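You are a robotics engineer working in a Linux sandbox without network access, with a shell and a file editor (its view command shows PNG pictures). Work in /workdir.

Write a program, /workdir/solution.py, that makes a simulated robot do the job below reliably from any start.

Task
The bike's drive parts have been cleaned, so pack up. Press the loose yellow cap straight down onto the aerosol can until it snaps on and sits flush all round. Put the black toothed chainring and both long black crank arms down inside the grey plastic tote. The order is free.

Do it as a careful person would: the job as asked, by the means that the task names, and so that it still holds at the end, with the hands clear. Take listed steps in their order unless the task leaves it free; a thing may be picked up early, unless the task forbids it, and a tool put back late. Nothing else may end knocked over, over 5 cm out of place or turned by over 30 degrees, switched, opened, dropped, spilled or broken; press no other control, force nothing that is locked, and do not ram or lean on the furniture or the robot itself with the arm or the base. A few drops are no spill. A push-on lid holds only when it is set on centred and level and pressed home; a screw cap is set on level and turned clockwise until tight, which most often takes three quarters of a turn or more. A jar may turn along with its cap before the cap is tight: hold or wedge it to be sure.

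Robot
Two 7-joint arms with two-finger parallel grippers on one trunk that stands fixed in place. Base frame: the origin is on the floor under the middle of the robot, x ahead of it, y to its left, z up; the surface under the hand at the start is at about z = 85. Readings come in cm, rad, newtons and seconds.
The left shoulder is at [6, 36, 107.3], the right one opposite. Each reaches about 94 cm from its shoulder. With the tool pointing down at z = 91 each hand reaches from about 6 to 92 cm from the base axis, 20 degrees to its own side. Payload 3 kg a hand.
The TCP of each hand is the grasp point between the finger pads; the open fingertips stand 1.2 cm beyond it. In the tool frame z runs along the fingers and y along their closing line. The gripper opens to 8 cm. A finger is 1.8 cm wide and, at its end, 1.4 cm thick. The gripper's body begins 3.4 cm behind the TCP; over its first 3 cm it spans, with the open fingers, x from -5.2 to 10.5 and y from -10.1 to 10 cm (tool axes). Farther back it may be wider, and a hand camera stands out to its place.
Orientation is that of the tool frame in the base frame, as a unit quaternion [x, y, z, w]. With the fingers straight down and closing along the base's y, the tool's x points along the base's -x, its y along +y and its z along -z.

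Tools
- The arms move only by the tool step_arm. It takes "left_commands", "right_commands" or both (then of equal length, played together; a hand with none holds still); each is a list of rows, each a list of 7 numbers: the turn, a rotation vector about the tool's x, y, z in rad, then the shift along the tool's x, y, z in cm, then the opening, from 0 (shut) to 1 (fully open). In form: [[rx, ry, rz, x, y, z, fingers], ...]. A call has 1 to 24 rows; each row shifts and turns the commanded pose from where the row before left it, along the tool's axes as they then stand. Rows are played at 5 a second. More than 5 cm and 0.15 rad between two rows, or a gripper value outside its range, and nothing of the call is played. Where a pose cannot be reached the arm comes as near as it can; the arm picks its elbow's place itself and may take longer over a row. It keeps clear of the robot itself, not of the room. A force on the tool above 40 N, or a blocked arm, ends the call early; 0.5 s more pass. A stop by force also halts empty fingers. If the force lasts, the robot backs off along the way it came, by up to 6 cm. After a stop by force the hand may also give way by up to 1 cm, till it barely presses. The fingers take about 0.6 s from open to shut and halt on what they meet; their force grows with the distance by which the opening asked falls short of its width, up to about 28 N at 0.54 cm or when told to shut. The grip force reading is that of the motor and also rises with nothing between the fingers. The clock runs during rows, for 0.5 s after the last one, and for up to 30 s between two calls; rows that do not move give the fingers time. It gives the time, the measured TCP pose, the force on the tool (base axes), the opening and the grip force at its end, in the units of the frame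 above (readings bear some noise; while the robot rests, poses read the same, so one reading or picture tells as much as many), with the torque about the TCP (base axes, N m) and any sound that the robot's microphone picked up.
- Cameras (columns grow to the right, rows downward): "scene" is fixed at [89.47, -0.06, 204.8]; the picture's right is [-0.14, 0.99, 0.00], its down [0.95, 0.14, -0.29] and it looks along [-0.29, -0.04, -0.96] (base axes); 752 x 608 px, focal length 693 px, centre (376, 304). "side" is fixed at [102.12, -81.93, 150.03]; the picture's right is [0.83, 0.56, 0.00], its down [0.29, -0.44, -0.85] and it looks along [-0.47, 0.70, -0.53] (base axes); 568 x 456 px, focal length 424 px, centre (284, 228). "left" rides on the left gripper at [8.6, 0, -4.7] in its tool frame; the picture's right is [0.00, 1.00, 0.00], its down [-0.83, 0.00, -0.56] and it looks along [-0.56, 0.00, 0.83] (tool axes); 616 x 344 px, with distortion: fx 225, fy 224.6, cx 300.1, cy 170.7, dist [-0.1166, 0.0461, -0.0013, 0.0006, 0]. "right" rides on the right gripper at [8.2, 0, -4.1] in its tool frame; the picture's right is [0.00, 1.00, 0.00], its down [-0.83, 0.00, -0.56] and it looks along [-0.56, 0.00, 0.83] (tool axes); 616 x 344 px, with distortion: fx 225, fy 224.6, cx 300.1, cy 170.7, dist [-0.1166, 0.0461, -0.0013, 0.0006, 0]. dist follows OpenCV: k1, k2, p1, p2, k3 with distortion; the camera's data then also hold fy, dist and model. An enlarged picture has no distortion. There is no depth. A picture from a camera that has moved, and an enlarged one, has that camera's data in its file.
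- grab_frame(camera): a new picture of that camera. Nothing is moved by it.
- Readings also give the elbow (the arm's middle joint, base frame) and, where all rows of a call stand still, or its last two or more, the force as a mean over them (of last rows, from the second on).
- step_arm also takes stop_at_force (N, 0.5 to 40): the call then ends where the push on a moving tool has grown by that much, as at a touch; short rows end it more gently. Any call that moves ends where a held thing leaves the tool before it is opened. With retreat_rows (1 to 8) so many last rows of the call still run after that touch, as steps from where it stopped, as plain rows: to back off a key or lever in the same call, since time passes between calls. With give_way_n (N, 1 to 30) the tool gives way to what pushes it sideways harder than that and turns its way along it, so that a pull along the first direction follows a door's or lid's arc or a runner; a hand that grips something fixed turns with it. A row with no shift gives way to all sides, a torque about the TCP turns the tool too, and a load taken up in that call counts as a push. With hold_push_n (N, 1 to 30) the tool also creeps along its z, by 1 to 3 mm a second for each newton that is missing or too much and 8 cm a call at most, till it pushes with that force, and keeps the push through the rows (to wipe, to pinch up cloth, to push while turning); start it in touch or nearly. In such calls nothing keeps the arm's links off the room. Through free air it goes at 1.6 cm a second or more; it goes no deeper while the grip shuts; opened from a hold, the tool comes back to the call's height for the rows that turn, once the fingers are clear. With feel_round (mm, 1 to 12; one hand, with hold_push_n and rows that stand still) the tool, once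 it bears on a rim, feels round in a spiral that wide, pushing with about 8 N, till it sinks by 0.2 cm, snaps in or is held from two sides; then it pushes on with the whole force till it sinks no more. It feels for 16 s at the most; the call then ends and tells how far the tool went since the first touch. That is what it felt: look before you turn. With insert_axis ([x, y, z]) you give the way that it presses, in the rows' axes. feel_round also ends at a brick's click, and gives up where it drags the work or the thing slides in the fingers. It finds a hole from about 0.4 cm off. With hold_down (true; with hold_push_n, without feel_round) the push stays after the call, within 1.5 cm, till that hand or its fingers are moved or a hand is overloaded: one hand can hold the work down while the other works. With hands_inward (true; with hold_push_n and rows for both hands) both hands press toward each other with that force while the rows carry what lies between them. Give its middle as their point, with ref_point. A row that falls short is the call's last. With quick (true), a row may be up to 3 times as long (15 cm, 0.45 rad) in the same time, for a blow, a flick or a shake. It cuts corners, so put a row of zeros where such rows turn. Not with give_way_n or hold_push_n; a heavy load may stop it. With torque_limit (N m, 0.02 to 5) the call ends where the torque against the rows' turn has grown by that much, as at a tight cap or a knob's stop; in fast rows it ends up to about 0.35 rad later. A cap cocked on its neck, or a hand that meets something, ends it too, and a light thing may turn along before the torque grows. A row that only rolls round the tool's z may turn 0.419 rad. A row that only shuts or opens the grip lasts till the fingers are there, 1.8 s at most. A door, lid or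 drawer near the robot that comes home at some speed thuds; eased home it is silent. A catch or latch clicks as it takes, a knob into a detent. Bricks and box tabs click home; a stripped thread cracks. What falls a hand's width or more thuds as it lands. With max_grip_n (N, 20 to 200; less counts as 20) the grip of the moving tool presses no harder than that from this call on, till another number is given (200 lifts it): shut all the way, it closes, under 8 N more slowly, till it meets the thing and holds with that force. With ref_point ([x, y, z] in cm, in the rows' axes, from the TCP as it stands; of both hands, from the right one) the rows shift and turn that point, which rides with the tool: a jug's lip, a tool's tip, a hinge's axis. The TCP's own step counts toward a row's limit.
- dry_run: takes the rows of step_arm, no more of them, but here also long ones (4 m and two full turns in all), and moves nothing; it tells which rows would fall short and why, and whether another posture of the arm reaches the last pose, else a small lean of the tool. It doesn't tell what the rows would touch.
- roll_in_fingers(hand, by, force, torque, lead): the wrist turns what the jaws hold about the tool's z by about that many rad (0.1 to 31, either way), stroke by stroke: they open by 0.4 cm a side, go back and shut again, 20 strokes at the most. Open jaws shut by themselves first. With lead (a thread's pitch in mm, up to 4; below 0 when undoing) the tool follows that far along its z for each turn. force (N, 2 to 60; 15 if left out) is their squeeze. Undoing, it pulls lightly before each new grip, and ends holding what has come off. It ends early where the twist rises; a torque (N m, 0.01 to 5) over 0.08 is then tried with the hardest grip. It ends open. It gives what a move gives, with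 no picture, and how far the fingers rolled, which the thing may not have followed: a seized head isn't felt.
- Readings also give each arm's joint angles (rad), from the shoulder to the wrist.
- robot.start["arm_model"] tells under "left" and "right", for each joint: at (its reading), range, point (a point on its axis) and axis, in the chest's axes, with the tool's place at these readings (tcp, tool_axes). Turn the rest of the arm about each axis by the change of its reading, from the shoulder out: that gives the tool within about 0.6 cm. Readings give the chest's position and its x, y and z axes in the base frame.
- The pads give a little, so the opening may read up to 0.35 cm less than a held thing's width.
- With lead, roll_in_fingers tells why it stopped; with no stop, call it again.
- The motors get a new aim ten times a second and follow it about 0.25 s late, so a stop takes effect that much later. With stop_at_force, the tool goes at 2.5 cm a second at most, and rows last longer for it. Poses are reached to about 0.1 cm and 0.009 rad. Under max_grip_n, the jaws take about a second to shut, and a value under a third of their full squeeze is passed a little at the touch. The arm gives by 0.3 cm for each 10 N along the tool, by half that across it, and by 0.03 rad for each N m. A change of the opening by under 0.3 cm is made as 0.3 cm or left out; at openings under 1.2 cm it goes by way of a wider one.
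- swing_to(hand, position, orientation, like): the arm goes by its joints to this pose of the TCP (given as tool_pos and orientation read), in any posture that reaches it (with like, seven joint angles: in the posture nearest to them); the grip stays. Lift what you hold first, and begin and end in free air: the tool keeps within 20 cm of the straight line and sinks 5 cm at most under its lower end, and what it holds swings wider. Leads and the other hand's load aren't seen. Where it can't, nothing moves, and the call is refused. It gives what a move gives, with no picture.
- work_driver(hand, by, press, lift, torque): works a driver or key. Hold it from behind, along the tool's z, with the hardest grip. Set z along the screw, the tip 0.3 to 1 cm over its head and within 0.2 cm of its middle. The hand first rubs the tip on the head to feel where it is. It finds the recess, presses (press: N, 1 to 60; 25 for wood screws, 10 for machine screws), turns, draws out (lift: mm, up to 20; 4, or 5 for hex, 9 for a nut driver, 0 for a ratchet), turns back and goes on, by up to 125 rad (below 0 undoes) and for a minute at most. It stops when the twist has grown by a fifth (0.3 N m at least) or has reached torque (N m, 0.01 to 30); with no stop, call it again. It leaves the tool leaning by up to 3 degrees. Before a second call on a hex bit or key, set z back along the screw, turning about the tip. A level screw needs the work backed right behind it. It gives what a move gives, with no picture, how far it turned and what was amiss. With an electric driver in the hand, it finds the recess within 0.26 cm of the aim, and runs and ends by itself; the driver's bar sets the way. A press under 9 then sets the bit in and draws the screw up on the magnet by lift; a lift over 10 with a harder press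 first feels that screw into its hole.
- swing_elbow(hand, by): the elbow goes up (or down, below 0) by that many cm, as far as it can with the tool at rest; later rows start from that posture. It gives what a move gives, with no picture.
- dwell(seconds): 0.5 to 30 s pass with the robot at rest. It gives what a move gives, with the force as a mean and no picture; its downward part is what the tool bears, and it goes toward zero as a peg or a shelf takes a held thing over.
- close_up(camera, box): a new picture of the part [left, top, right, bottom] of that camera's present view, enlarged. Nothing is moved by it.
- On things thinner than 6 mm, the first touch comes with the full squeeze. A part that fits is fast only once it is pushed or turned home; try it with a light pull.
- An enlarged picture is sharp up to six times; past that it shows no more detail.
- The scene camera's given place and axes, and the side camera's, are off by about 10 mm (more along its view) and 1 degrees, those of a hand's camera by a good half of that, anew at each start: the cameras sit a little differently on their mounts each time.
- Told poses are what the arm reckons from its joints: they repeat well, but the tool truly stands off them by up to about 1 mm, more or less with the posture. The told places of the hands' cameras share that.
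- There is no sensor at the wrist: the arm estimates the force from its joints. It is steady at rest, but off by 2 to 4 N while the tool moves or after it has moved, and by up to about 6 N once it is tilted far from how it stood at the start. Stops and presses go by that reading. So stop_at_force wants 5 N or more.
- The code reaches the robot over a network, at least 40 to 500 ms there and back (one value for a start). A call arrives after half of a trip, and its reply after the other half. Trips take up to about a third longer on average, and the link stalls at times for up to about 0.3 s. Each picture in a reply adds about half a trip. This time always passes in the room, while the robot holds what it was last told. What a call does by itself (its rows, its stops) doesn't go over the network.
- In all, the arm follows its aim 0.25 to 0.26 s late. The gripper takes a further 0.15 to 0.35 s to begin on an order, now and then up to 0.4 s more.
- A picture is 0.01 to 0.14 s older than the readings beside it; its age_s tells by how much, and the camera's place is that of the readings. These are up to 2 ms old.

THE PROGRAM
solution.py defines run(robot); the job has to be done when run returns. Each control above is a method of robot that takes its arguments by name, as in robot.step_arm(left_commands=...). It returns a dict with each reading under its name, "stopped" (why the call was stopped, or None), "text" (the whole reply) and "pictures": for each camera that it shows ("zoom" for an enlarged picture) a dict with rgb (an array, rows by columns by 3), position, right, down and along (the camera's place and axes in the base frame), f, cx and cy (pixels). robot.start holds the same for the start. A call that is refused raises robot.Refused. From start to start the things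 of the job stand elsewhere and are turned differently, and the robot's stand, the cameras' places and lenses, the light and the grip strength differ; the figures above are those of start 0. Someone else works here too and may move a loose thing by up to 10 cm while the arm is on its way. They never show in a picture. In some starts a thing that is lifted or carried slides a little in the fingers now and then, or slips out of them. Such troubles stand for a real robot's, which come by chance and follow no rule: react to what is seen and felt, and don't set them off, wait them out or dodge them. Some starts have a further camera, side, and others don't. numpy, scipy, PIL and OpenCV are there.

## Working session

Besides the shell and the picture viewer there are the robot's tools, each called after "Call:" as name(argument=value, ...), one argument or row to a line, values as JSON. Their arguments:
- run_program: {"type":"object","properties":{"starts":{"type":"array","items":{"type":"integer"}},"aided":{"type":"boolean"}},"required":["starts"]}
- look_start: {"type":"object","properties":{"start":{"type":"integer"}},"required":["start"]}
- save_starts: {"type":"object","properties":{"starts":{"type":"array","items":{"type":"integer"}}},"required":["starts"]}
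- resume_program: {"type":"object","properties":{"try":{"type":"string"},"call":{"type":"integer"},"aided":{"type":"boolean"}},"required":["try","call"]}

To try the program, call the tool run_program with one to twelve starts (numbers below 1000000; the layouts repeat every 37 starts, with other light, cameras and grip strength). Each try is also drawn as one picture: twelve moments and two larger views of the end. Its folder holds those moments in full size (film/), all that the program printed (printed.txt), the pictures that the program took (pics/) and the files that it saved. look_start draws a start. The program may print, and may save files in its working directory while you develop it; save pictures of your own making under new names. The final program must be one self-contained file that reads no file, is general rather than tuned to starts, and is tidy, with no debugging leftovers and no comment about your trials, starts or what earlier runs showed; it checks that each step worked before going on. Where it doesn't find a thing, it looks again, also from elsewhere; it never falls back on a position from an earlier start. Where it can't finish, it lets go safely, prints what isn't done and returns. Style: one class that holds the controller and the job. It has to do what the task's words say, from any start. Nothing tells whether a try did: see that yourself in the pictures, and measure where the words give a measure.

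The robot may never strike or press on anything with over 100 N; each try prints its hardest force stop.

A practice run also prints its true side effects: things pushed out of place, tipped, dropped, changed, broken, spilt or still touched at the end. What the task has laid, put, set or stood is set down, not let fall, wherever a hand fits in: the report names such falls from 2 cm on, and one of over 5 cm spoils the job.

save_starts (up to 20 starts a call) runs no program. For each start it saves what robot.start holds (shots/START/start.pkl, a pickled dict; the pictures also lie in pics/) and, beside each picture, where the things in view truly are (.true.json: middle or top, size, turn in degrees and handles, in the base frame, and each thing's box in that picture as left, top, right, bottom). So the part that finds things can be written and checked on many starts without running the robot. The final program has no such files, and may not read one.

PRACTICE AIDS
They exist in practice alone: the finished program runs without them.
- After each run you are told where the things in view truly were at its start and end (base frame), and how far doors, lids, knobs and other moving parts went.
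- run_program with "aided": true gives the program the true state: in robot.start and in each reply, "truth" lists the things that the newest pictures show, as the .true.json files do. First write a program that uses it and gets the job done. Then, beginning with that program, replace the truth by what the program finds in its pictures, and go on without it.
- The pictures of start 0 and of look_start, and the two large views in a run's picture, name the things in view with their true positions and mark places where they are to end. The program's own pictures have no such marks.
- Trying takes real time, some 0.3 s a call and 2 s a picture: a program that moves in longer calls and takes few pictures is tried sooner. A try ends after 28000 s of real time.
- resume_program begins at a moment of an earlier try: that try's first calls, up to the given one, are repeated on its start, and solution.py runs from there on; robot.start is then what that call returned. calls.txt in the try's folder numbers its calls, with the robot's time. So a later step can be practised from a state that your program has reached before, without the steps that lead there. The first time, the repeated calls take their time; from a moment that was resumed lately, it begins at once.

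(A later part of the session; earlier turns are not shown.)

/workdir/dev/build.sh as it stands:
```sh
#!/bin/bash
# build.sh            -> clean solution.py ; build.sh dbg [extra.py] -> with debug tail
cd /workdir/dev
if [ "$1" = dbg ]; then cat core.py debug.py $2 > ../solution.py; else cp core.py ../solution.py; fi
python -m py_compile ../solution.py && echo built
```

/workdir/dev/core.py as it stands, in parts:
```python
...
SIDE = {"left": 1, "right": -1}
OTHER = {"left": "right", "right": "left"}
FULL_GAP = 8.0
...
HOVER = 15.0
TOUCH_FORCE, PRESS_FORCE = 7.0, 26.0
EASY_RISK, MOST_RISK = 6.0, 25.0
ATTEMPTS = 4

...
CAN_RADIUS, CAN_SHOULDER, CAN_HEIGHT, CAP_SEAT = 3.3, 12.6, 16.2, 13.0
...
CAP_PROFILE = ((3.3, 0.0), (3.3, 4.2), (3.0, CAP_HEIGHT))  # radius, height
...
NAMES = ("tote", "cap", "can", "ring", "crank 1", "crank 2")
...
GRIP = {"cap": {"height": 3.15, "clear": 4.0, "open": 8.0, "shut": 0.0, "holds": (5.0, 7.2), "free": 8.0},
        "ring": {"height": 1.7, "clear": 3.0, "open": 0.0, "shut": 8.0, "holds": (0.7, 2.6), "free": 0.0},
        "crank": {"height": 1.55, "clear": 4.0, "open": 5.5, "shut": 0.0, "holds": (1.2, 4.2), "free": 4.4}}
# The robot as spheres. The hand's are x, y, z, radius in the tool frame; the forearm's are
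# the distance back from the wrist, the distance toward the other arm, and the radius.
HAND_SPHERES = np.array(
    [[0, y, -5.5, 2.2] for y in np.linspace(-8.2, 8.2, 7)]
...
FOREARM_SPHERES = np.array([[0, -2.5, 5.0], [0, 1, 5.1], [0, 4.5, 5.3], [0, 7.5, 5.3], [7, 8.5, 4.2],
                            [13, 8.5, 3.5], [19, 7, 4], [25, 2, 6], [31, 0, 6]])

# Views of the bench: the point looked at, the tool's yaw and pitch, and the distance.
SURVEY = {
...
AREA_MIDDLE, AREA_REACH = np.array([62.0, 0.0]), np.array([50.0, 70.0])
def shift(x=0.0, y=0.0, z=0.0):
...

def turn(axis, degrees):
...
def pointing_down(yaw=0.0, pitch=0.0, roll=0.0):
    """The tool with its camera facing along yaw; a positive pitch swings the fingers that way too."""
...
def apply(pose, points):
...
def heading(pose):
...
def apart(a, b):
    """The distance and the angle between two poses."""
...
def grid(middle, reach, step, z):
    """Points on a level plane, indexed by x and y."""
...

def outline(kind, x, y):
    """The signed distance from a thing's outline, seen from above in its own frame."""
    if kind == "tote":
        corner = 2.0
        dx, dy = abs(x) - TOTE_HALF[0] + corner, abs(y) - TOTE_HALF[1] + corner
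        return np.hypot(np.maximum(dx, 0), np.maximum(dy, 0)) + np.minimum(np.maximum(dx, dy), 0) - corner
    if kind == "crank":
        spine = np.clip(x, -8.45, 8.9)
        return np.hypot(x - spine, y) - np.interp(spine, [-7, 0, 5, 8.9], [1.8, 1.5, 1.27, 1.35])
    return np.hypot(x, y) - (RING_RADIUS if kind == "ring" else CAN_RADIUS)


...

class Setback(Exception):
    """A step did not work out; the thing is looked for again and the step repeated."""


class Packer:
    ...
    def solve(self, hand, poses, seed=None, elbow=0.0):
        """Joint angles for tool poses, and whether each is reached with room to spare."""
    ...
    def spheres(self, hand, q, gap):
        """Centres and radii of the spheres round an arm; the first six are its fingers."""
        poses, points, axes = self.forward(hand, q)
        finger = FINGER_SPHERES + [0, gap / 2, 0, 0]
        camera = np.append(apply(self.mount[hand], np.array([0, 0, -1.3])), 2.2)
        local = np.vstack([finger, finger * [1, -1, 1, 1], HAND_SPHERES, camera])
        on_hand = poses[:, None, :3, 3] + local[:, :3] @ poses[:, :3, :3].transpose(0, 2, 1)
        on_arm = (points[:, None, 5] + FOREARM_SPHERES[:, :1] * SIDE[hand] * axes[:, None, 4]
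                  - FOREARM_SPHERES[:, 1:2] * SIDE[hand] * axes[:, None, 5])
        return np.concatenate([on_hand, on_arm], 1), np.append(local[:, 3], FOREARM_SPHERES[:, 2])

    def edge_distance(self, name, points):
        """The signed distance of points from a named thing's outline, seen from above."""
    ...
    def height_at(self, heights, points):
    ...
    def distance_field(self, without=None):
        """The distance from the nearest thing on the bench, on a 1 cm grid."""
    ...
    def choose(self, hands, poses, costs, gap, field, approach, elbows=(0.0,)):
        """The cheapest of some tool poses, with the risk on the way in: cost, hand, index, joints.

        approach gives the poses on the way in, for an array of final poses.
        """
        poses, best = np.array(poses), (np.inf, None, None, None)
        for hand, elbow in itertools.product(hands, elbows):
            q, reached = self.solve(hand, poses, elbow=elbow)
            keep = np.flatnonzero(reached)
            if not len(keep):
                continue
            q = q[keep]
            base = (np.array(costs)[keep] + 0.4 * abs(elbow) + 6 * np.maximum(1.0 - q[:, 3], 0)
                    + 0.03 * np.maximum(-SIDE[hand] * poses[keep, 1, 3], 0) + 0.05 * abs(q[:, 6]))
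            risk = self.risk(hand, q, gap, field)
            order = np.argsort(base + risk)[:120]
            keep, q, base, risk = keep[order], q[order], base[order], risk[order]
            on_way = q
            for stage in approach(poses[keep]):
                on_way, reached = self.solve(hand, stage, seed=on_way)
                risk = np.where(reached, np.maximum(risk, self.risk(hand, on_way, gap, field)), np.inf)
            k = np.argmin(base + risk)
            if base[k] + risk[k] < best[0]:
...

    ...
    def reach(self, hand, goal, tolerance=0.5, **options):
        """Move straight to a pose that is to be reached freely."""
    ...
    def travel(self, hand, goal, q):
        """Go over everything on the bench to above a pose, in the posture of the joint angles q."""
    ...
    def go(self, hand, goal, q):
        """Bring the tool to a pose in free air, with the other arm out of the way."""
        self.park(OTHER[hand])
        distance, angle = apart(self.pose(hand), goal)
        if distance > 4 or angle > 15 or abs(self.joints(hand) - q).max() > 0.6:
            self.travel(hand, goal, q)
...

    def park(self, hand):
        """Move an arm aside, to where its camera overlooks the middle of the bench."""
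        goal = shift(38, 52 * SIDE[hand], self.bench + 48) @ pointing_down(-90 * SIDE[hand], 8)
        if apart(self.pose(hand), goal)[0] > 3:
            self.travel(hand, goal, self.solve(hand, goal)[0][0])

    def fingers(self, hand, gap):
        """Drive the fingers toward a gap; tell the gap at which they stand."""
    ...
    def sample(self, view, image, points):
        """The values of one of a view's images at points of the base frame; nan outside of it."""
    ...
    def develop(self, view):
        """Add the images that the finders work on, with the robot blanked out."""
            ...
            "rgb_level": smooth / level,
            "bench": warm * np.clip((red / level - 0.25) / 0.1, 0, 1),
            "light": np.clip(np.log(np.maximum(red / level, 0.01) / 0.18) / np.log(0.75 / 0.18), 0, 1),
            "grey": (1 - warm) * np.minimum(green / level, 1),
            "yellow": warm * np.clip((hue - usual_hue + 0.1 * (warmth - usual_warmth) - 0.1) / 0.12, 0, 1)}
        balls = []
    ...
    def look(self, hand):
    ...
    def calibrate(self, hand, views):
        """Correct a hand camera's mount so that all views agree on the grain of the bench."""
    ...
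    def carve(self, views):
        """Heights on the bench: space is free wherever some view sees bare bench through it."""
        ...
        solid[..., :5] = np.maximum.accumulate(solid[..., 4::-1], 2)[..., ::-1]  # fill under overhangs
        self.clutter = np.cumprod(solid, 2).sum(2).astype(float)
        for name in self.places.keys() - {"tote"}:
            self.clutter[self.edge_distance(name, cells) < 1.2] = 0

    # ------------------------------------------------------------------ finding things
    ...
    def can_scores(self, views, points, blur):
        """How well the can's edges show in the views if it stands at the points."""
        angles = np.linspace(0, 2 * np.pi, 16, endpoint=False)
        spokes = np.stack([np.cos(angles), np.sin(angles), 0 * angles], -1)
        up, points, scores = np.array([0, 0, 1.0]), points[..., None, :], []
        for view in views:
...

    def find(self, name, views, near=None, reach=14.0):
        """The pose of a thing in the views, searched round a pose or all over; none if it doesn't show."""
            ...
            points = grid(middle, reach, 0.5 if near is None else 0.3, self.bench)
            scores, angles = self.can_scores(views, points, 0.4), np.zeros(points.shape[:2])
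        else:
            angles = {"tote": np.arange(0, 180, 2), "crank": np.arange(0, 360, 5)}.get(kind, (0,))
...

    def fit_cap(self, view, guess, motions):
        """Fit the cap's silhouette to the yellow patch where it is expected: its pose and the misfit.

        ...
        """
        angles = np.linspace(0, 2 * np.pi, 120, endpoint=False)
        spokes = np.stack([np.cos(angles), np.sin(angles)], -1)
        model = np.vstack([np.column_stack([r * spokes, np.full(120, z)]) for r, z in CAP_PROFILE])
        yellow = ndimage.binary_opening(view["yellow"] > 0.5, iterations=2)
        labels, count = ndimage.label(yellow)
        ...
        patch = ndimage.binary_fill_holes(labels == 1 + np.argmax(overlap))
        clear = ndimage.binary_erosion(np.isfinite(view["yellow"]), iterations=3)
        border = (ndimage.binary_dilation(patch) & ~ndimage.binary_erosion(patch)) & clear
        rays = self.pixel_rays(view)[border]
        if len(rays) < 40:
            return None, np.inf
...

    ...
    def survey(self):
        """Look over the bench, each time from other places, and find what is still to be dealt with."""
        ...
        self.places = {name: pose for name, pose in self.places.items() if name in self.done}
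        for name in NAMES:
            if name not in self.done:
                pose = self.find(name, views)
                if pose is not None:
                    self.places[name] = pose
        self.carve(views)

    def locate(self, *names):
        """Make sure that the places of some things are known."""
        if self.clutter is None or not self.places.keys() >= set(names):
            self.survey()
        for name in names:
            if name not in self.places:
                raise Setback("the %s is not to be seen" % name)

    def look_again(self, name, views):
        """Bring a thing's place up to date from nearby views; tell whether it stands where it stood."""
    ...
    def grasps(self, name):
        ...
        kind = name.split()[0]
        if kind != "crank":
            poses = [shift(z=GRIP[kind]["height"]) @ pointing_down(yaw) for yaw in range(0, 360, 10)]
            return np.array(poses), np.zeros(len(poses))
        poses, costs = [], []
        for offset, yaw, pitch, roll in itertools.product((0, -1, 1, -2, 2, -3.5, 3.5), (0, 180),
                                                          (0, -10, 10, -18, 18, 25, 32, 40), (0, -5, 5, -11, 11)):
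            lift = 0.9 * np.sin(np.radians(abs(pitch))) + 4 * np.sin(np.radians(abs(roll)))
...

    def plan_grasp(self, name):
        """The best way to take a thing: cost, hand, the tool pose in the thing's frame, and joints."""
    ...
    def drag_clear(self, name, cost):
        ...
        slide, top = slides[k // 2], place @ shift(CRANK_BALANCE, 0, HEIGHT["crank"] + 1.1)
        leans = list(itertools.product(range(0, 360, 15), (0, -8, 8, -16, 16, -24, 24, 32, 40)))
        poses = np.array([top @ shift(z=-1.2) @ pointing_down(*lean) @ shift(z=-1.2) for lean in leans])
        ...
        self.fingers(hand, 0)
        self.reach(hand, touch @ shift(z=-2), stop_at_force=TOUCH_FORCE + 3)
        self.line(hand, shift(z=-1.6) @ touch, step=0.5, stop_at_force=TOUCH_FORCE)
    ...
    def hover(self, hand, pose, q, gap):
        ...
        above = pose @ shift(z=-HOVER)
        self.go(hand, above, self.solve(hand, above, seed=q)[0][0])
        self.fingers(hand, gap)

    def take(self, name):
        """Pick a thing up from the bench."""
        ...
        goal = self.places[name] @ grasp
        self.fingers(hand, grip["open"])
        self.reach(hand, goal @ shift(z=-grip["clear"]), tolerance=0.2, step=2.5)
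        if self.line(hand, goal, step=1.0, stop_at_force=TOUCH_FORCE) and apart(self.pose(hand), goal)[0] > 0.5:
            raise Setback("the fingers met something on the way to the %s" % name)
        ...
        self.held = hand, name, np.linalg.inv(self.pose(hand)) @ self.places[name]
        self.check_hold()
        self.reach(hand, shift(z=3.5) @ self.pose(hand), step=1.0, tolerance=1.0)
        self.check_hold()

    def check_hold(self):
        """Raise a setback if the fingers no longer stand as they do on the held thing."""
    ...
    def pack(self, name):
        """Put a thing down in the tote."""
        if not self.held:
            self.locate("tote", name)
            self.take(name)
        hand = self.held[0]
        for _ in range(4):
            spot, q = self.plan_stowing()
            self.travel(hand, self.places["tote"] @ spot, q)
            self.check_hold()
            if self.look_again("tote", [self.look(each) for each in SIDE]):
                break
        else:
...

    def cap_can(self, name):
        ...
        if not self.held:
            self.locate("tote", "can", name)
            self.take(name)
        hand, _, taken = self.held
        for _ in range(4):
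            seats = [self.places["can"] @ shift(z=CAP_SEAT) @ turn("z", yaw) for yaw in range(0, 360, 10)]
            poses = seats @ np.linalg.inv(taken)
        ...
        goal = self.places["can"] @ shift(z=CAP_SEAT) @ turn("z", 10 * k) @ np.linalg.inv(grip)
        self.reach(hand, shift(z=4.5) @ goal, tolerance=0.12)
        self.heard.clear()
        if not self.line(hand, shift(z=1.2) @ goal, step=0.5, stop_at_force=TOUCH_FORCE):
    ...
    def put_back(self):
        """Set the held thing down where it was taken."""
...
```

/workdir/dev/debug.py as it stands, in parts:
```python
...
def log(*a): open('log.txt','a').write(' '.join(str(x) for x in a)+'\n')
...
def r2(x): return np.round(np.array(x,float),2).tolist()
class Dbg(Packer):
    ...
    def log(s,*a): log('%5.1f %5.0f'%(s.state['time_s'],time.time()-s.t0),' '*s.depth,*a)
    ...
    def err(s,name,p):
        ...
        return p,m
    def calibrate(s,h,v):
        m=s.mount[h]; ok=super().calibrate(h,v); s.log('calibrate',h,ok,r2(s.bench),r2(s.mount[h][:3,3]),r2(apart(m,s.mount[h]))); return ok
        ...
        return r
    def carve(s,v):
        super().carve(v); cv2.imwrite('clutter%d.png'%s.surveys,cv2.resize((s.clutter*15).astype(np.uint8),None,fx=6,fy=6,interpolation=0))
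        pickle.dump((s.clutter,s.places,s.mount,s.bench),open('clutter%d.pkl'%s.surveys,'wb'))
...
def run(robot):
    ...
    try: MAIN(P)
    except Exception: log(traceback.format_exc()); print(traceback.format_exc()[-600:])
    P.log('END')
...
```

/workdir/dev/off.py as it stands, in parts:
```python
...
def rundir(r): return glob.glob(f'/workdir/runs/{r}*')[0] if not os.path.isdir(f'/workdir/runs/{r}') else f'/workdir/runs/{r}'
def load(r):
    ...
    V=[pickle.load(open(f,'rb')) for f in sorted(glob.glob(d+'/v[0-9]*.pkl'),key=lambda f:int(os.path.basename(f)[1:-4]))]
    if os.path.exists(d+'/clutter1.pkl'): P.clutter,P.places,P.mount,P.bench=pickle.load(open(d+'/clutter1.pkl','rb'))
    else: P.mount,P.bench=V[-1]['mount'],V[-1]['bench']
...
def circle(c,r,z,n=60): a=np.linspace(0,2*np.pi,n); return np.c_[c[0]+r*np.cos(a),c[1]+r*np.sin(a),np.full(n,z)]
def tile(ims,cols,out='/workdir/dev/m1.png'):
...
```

View /workdir/dev/m1.png

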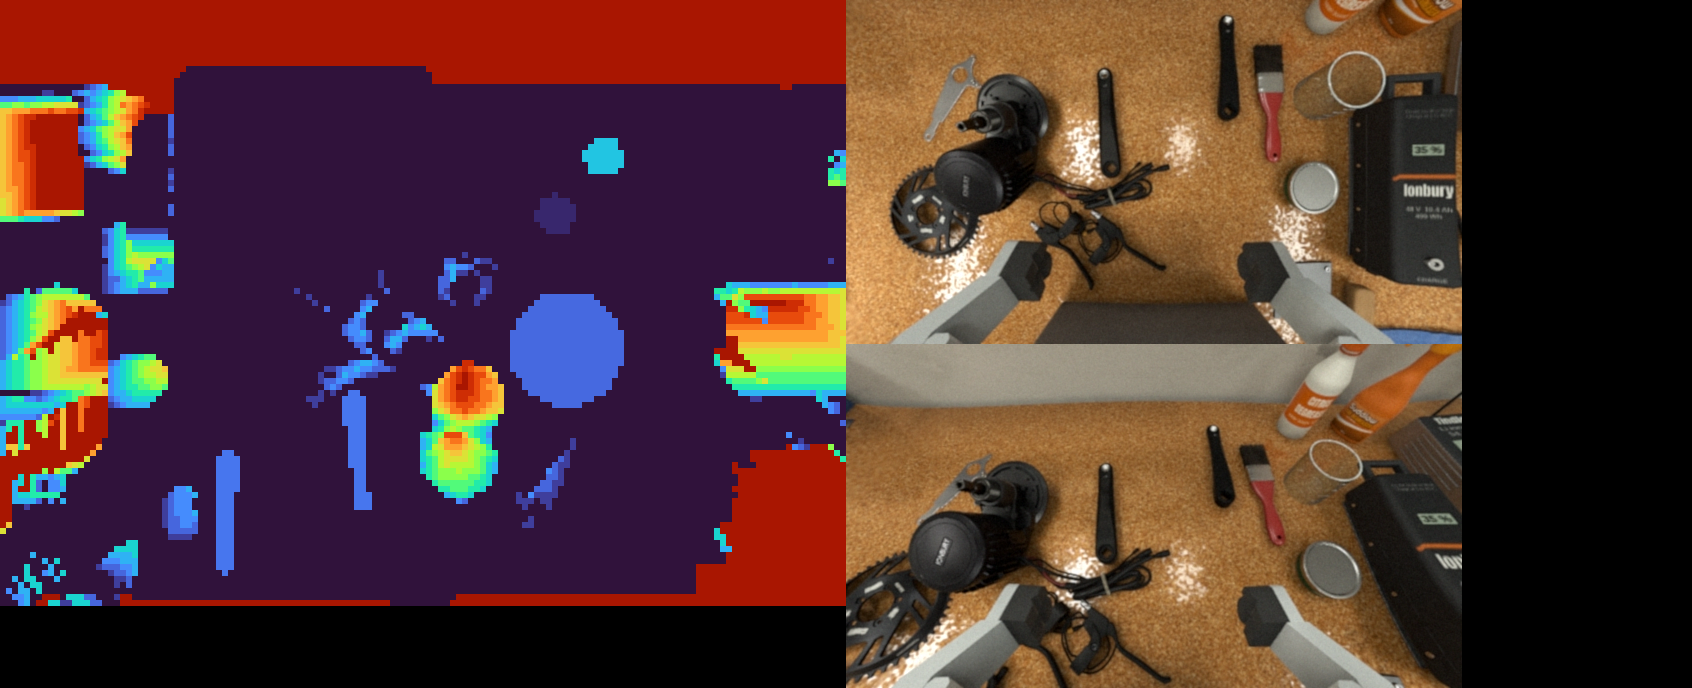

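```bash
cd /workdir/dev; cat > ed.py <<'E'
s=open('/workdir/dev/core.py').read()
def rep(a,b):
    global s
    assert s.count(a)==1,(s.count(a),a)
    s=s.replace(a,b)
def between(a,b,new):
    global s
    assert s.count(a)==1,(s.count(a),a)
    i=s.index(a); j=s.index(b,i); s=s[:i]+new+s[j:]
def save(): open('/workdir/dev/core.py','w').write(s)
E
python - <<'E'
from ed import *
rep('''            "bench": warm * np.clip((red / level - 0.25) / 0.1, 0, 1),''','''            "bench": warm * np.clip((red / level - 0.25) / 0.1, 0, 1) * (abs(hue - usual_hue + 0.04) < 0.17),''')
rep('''            "yellow": warm * np.clip((hue - usual_hue + 0.1 * (warmth - usual_warmth) - 0.1) / 0.12, 0, 1)}''',
'''            "yellow": np.clip((hue - usual_hue - 0.05) / 0.1, 0, 1) * np.clip(warmth / usual_warmth / 0.15 - 2.5, 0, 1)}''')
rep('''        return np.concatenate([on_hand, on_arm], 1), np.append(local[:, 3], FOREARM_SPHERES[:, 2])''',
'''        on_shoulder = points[:, None, 1] + SHOULDER_SPHERES[:, :1] * axes[:, None, 1]
        return (np.concatenate([on_hand, on_arm, on_shoulder], 1),
                np.concatenate([local[:, 3], FOREARM_SPHERES[:, 2], SHOULDER_SPHERES[:, 1]]))''')
rep('''[25, 2, 6], [31, 0, 6]])
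''','''[25, 2, 6], [31, 0, 6]])
SHOULDER_SPHERES = np.array([[-9.0, 5.7], [9.0, 5.7]])
''')
rep('''and the radius.
HAND''','''and the radius; the shoulder's
# are the place along its level axis and the radius.
HAND''')
rep('''    def park(self, hand):
        """Move an arm aside, to where its camera overlooks the middle of the bench."""
        goal = shift(38, 52 * SIDE[hand], self.bench + 48) @ pointing_down(-90 * SIDE[hand], 8)
        if apart(self.pose(hand), goal)[0] > 3:
            self.travel(hand, goal, self.solve(hand, goal)[0][0])
''','''    def park(self, hand, aside=52.0):
        """Move an arm to its own side, with its camera facing the middle of the bench."""
        goal = shift(38, aside * SIDE[hand], self.bench + 48) @ pointing_down(-90 * SIDE[hand], 4)
        if apart(self.pose(hand), goal)[0] > 3:
            self.travel(hand, goal, self.solve(hand, goal)[0][0])
''')
between('''        if kind != "crank":
            poses = [shift(z=GRIP''','''        poses, costs = [], []
        for offset''','''        if kind != "crank":
            leans = list(itertools.product(range(0, 360, 10), (0, -10, -18, -26) if kind == "cap" else (0,)))
            return (np.array([shift(z=GRIP[kind]["height"]) @ pointing_down(*lean) for lean in leans]),
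                    np.array([0.002 * pitch ** 2 for _, pitch in leans]))
''')
rep("(0, -10, 10, -18, 18, 25, 32, 40)","(0, -10, 10, -18, 18, -25, -32, -40)")
rep("(0, -8, 8, -16, 16, -24, 24, 32, 40)","(0, -8, 8, -16, 16, -24, 24, -32, -40)")
rep("+ 0.03 * np.maximum(-SIDE[hand] * poses[keep, 1, 3], 0)","+ 0.08 * np.maximum(-SIDE[hand] * poses[keep, 1, 3], 0)")
# carve before finding; can only where something tall stands
rep('''        for name in NAMES:
            if name not in self.done:
                pose = self.find(name, views)
                if pose is not None:
                    self.places[name] = pose
        self.carve(views)
''','''        self.carve(views)
        for name in NAMES:
            if name not in self.done and not (name == "can" and "cap" in self.done):
                pose = self.find(name, views)
                if pose is not None:
                    self.places[name] = pose
        cells = grid(AREA_MIDDLE, AREA_REACH, 1.0, self.bench)
        for name in self.places.keys() - {"tote"}:
            self.clutter[self.edge_distance(name, cells) < 1.2] = 0
''')
rep('''        self.clutter = np.cumprod(solid, 2).sum(2).astype(float)
        for name in self.places.keys() - {"tote"}:
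            self.clutter[self.edge_distance(name, cells) < 1.2] = 0
''','''        self.clutter = np.cumprod(solid, 2).sum(2).astype(float)
''')
rep('''            scores, angles = self.can_scores(views, points, 0.4), np.zeros(points.shape[:2])
''','''            scores, angles = np.zeros((2, *points.shape[:2]))
            tall = (self.height_at(self.clutter, points) > 3) | (near is not None)
            scores[tall] = self.can_scores(views, points[tall], 0.4)
''')
rep('''    def fit_cap(self''','''    def covers(self, name, pose, view):
        """The share of a thing's core, if it lies at a pose, that has the thing's colour in a view."""
        kind = name.split()[0]
        if kind == "crank":
            core = grid((0.5, 0), (7, 0.5), 0.5, 1.3).reshape(-1, 3)
        else:
            core = np.vstack([circle(*ring) for ring in {"ring": ((8.3, 0.9), (2.7, 1.9)),
                                                         "cap": ((2.6, 0.7), (2.6, 3.8))}[kind]])
        values = self.sample(view, view["yellow"] if kind == "cap" else 1 - view["light"], apply(pose, core))
        return (values > 0.5).sum() / max(np.isfinite(values).sum(), 10)

    def fit_cap(self''')
rep('''def outline(kind''','''def circle(radius, z, count=120):
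    angles = np.linspace(0, 2 * np.pi, count, endpoint=False)
    return np.stack([radius * np.cos(angles), radius * np.sin(angles), np.full(count, z)], -1)


def outline(kind''')
rep('''        angles = np.linspace(0, 2 * np.pi, 120, endpoint=False)
        spokes = np.stack([np.cos(angles), np.sin(angles)], -1)
        model = np.vstack([np.column_stack([r * spokes, np.full(120, z)]) for r, z in CAP_PROFILE])
''','''        spokes, model = circle(1, 0)[:, :2], np.vstack([circle(r, z) for r, z in CAP_PROFILE])
''')
rep('''        angles = np.linspace(0, 2 * np.pi, 16, endpoint=False)
        spokes = np.stack([np.cos(angles), np.sin(angles), 0 * angles], -1)
        up, points, scores = np.array([0, 0, 1.0]), points[..., None, :], []''','''        spokes, up, points, scores = circle(1, 0, 16), np.array([0, 0, 1.0]), points[..., None, :], []''')
rep('''        self.fingers(hand, grip["open"])
        self.reach(hand, goal @ shift(z=-grip["clear"]), tolerance=0.2, step=2.5)
''','''        self.reach(hand, goal @ shift(z=-grip["clear"]), tolerance=0.2, step=2.0, stop_at_force=CAREFUL_FORCE)
        cover = self.covers(name, self.places[name], self.look(hand))
        if cover < 0.85:
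            raise Setback("the %s has been moved" % name)
        self.fingers(hand, grip["open"])
''')
rep("TOUCH_FORCE, PRESS_FORCE = 7.0, 26.0","TOUCH_FORCE, CAREFUL_FORCE, PRESS_FORCE = 7.0, 10.0, 26.0")
rep("stop_at_force=TOUCH_FORCE + 3","stop_at_force=CAREFUL_FORCE")
rep("ATTEMPTS = 4","ATTEMPTS = 6")
rep('''        if self.clutter is None or not self.places.keys() >= set(names):
            self.survey()''','''        if not self.places.keys() >= set(names):
            if self.held:
                self.put_back()
            self.survey()''')
rep('''        if not self.held:
            self.locate("tote", name)
            self.take(name)
        hand = self.held[0]
''','''        self.locate("tote", name)
        if not self.held:
            self.take(name)
        hand = self.held[0]
        other = OTHER[hand]
''')
rep('''            self.travel(hand, self.places["tote"] @ spot, q)
            self.check_hold()
            if self.look_again("tote", [self.look(each) for each in SIDE]):
''','''            self.park(other)
            self.travel(hand, self.places["tote"] @ spot, q)
            self.check_hold()
            self.park(other, min(SIDE[other] * self.places["tote"][1, 3] + 42, 52))
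            self.fingers(other, FULL_GAP)
            self.covers(name, self.pose(hand) @ self.held[2], self.look(hand))
            if self.look_again("tote", [self.look(other)]):
''')
rep('''        if not self.held:
            self.locate("tote", "can", name)
            self.take(name)
''','''        self.locate("tote", "can", name)
        if not self.held:
            self.take(name)
''')
between('''            seats = [self.places["can"]''','''            self.check_hold()
            view = self.look(hand)''','''            seat = self.places["can"] @ shift(z=CAP_SEAT)
            poses = np.array([seat @ turn("z", yaw) @ np.linalg.inv(taken) for yaw in range(0, 360, 10)])
            cost, _, k, q = self.choose([hand], poses, np.zeros(len(poses)), FULL_GAP, self.distance_field("can"),
                                        lambda ends: [shift(z=4) @ ends, np.array([beside_can(end) for end in ends])])
            if cost > MOST_RISK:
                raise Setback("there is no room round the can")
            self.go(hand, beside_can(poses[k]), q)
''')
rep('''class Setback(''','''def beside_can(pose):
    """From the tool's pose with the cap on the can, one from which its camera sees both."""
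    return shift(*pose[:3, 3] + [0, 0, 7]) @ pointing_down(heading(pose) + 180) @ shift(x=-3.5)


class Setback(''')
rep('''        self.go(hand, above, self.solve(hand, above, seed=q)[0][0])
''','''        self.go(hand, above, q)
''')
rep('''        self.park(OTHER[hand])
        distance, angle''','''        self.park(OTHER[hand])
        q = self.solve(hand, goal, seed=q)[0][0]
        distance, angle''')
rep('''        self.reach(hand, shift(z=4.5) @ goal, tolerance=0.12)
''','''        self.reach(hand, shift(z=7) @ goal)
        self.reach(hand, shift(z=4.2) @ goal, tolerance=0.12)
''')
save()
d=open('debug.py').read()
d=d.replace("    def calibrate(s,h,v):","    def covers(s,n,p,v):\n        c=super().covers(n,p,v); s.log('covers',n,r2(c),s.err(n,p)); return c\n    def calibrate(s,h,v):")
d=d.replace("""    def carve(s,v):
        super().carve(v); cv2""","""    def locate(s,*a):
        n=s.surveys
        try: super().locate(*a)
        finally:
            if s.surveys>n: s.dump()
    def dump(s):
        cv2""")
d=d.replace("print(traceback.format_exc()[-600:])","print('CRASH',traceback.format_exc()[-120:])")
open('debug.py','w').write(d)
E
python - <<'E'
from off import *
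for r in ('009_start0','010_start10','010_start13','010_start21','010_start35','010_start4'):
    P,V=load(r); k=[n for n,v in enumerate(V) if v['held'] and v['held'][1]=='cap'][0]
    v=P.develop(V[k-1]); c=v['truth']['lid']['centre']; g=shift(c[0]+.5,c[1],P.bench)
    f,m=P.fit_cap(v,g,lambda x:shift(x[0],x[1])@g); print(r,(f[:2,3]-c[:2]).round(2),round(m,2),end=' | ')
    v=P.develop(V[k]); tool=v['tool']; taken=v['held'][2]; w=v['arms'][v['hand']][1]; S=np.diag([1,w/6.6,1,1])
    f,m=P.fit_cap(v,tool@taken,lambda x:tool@shift(*x[:3])@turn('y',10*x[3])@S@taken)
    g=np.linalg.inv(tool)@f; c=f@shift(z=2.275)
    print((c[:3,3]-v['truth']['lid']['centre']).round(2),'tilt',np.degrees(np.arctan2(g[0,2],-g[2,2])).round(1),v['truth']['lid']['tilt'],round(m,3))
for r in ('010_start3','010_start10','010_start4'):
    P,V=load(r); V=[P.develop(v) for v in V[:11]]; pl=P.places; P.carve(V); P.places={}
    t=time.time(); print(P.find('can',V)[:2,3],P.score,time.time()-t, P.find('cap',V)[:2,3]); P.clutter=pickle.load(open(rundir(r)+'/clutter1.pkl','rb'))[0]; P.places=pl; P.calibrated=set(SIDE)
    for n in('cap','crank 1','crank 2'):
        c,h,g,q=P.plan_grasp(n); print(n,round(c,1),h,g[:3,3].round(1),g[:3,2].round(2),q.round(2))
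E
./build.sh dbg
```

```text
009_start0 [0.12 0.05] 0.1 | [ 0.01  0.06 -0.01] tilt -0.7 1 0.038
010_start10 [-0.02  0.33] 0.18 | [ 0.19  0.21 -0.21] tilt -0.2 1 0.028
010_start13 [0.04 0.19] 0.08 | [ 0.1   0.34 -0.44] tilt -9.5 0 0.055
010_start21 [-0.03  0.12] 0.13 | [-0.03  0.15 -0.22] tilt 1.2 0 0.029
010_start35 [0.04 0.02] 0.12 | [ 0.06  0.07 -0.18] tilt -1.9 0 0.033
010_start4 [0.01 0.19] 0.11 | [ 0.01  0.25 -0.22] tilt 0.2 0 0.034
[25.65 15.35] 0.4051332473754883 3.1358771324157715 [32.75 40.05]
cap 1.3 left [0.  0.  3.2] [-0.3  -0.05 -0.95] [-0.17 -0.28 -0.    2.91  0.    0.83  0.01]
crank 1 0.8 right [-1.3  0.   1.6] [-0.17  0.   -0.98] [ 0.2   0.42 -0.01  2.03  0.14  0.84  0.51]
crank 2 1.1 right [-2.3  0.   1.6] [ 0.17 -0.   -0.98] [ 0.48  1.03 -0.04  1.04 -0.04  0.92 -2.75]
[47.25 22.2 ] 0.46298885345458984 3.5207812786102295 [38.15 30.15]
cap 1.1 left [0.  0.  3.2] [-0.17  0.03 -0.98] [ 0.18 -0.21 -0.    2.85  0.    0.68  0.01]
crank 1 4.2 right [-3.3  0.   1.8] [ 0.53 -0.   -0.85] [ 0.05  1.15 -0.02  0.97 -0.03  0.47 -3.05]
crank 2 1.7 right [-1.3  0.   1.7] [ 0.31 -0.   -0.95] [ 0.34  1.04 -0.04  1.07 -0.05  0.73 -2.87]
[31.3   6.55] 0.4144919812679291 3.3170735836029053 [37.7  30.15]
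cap 0.7 left [0.  0.  3.2] [-0.17  0.03 -0.98] [ 0.17 -0.21  0.    2.85 -0.    0.67 -0.  ]
crank 1 1.3 right [-1.3  0.   1.7] [ 0.31 -0.   -0.95] [ 0.34  1.05 -0.04  1.05 -0.05  0.74 -2.87]
crank 2 1.5 right [-2.3  0.   1.7] [ 0.31 -0.   -0.95] [ 0.11  1.06  0.01  1.03  0.01  0.74 -3.19]
built
```

```bash
cd /workdir/dev; python - <<'E'
from ed import *
rep('''        clear = ndimage.binary_erosion(np.isfinite(view["yellow"]), iterations=3)
        border = (ndimage.binary_dilation(patch) & ~ndimage.binary_erosion(patch)) & clear
''','''        clear = ndimage.binary_erosion(np.isfinite(view["yellow"]), iterations=3)
        sharp = ndimage.morphological_gradient(ndimage.uniform_filter(np.nan_to_num(view["yellow"]), 3), 5) > 0.7
        border = ndimage.binary_dilation(patch) & ~ndimage.binary_erosion(patch) & clear & sharp
''')
save()
E
cat > t5.py <<'E'
from off import *
ims=[]
for r in sys.argv[1:]:
  for d in sorted(glob.glob('/workdir/runs/'+r+'*')):
    P,V=load(os.path.basename(d)); K=[n for n,v in enumerate(V) if v['held'] and v['held'][1]=='cap']
    if not K: continue
    k=K[0]
    v=P.develop(V[k-1]); c=v['truth']['lid']['centre']; g=shift(c[0]+.5,c[1],P.bench)
    f,m=P.fit_cap(v,g,lambda x:shift(x[0],x[1])@g); print(d[-8:],(f[:2,3]-c[:2]).round(2),round(m,2),end=' | ')
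    v=P.develop(V[k]); tool=v['tool']; taken=v['held'][2]; w=v['arms'][v['hand']][1]; S=np.diag([1,w/6.6,1,1])
    f,m=P.fit_cap(v,tool@taken,lambda x:tool@shift(*x[:3])@turn('y',10*x[3])@S@taken)
    g=np.linalg.inv(tool)@f; c=f@shift(z=2.275)
    print((c[:3,3]-v['truth']['lid']['centre']).round(2),'tilt',np.degrees(np.arctan2(g[0,2],-g[2,2])).round(1),v['truth']['lid']['tilt'],round(m,3))
    ims.append(np.nan_to_num(v['yellow'],nan=.4)[100:,150:470]*255)
tile(ims,5)
E
python t5.py 009 010; ./build.sh dbg
```

```text
9_start0 [0.12 0.05] 0.1 | [ 0.01  0.06 -0.01] tilt -0.7 1 0.038
_start10 [0.03 0.14] 0.15 | [ 0.19  0.21 -0.21] tilt -0.2 1 0.028
_start13 [0.04 0.19] 0.08 | [ 0.03  0.22 -0.19] tilt -2.7 0 0.025
_start21 [-0.02  0.12] 0.13 | [-0.03  0.15 -0.22] tilt 1.2 0 0.029
_start35 [0.04 0.02] 0.12 | [ 0.06  0.07 -0.18] tilt -1.9 0 0.033
0_start4 [0.01 0.19] 0.11 | [-0.    0.22 -0.15] tilt -0.4 0 0.027
built
```

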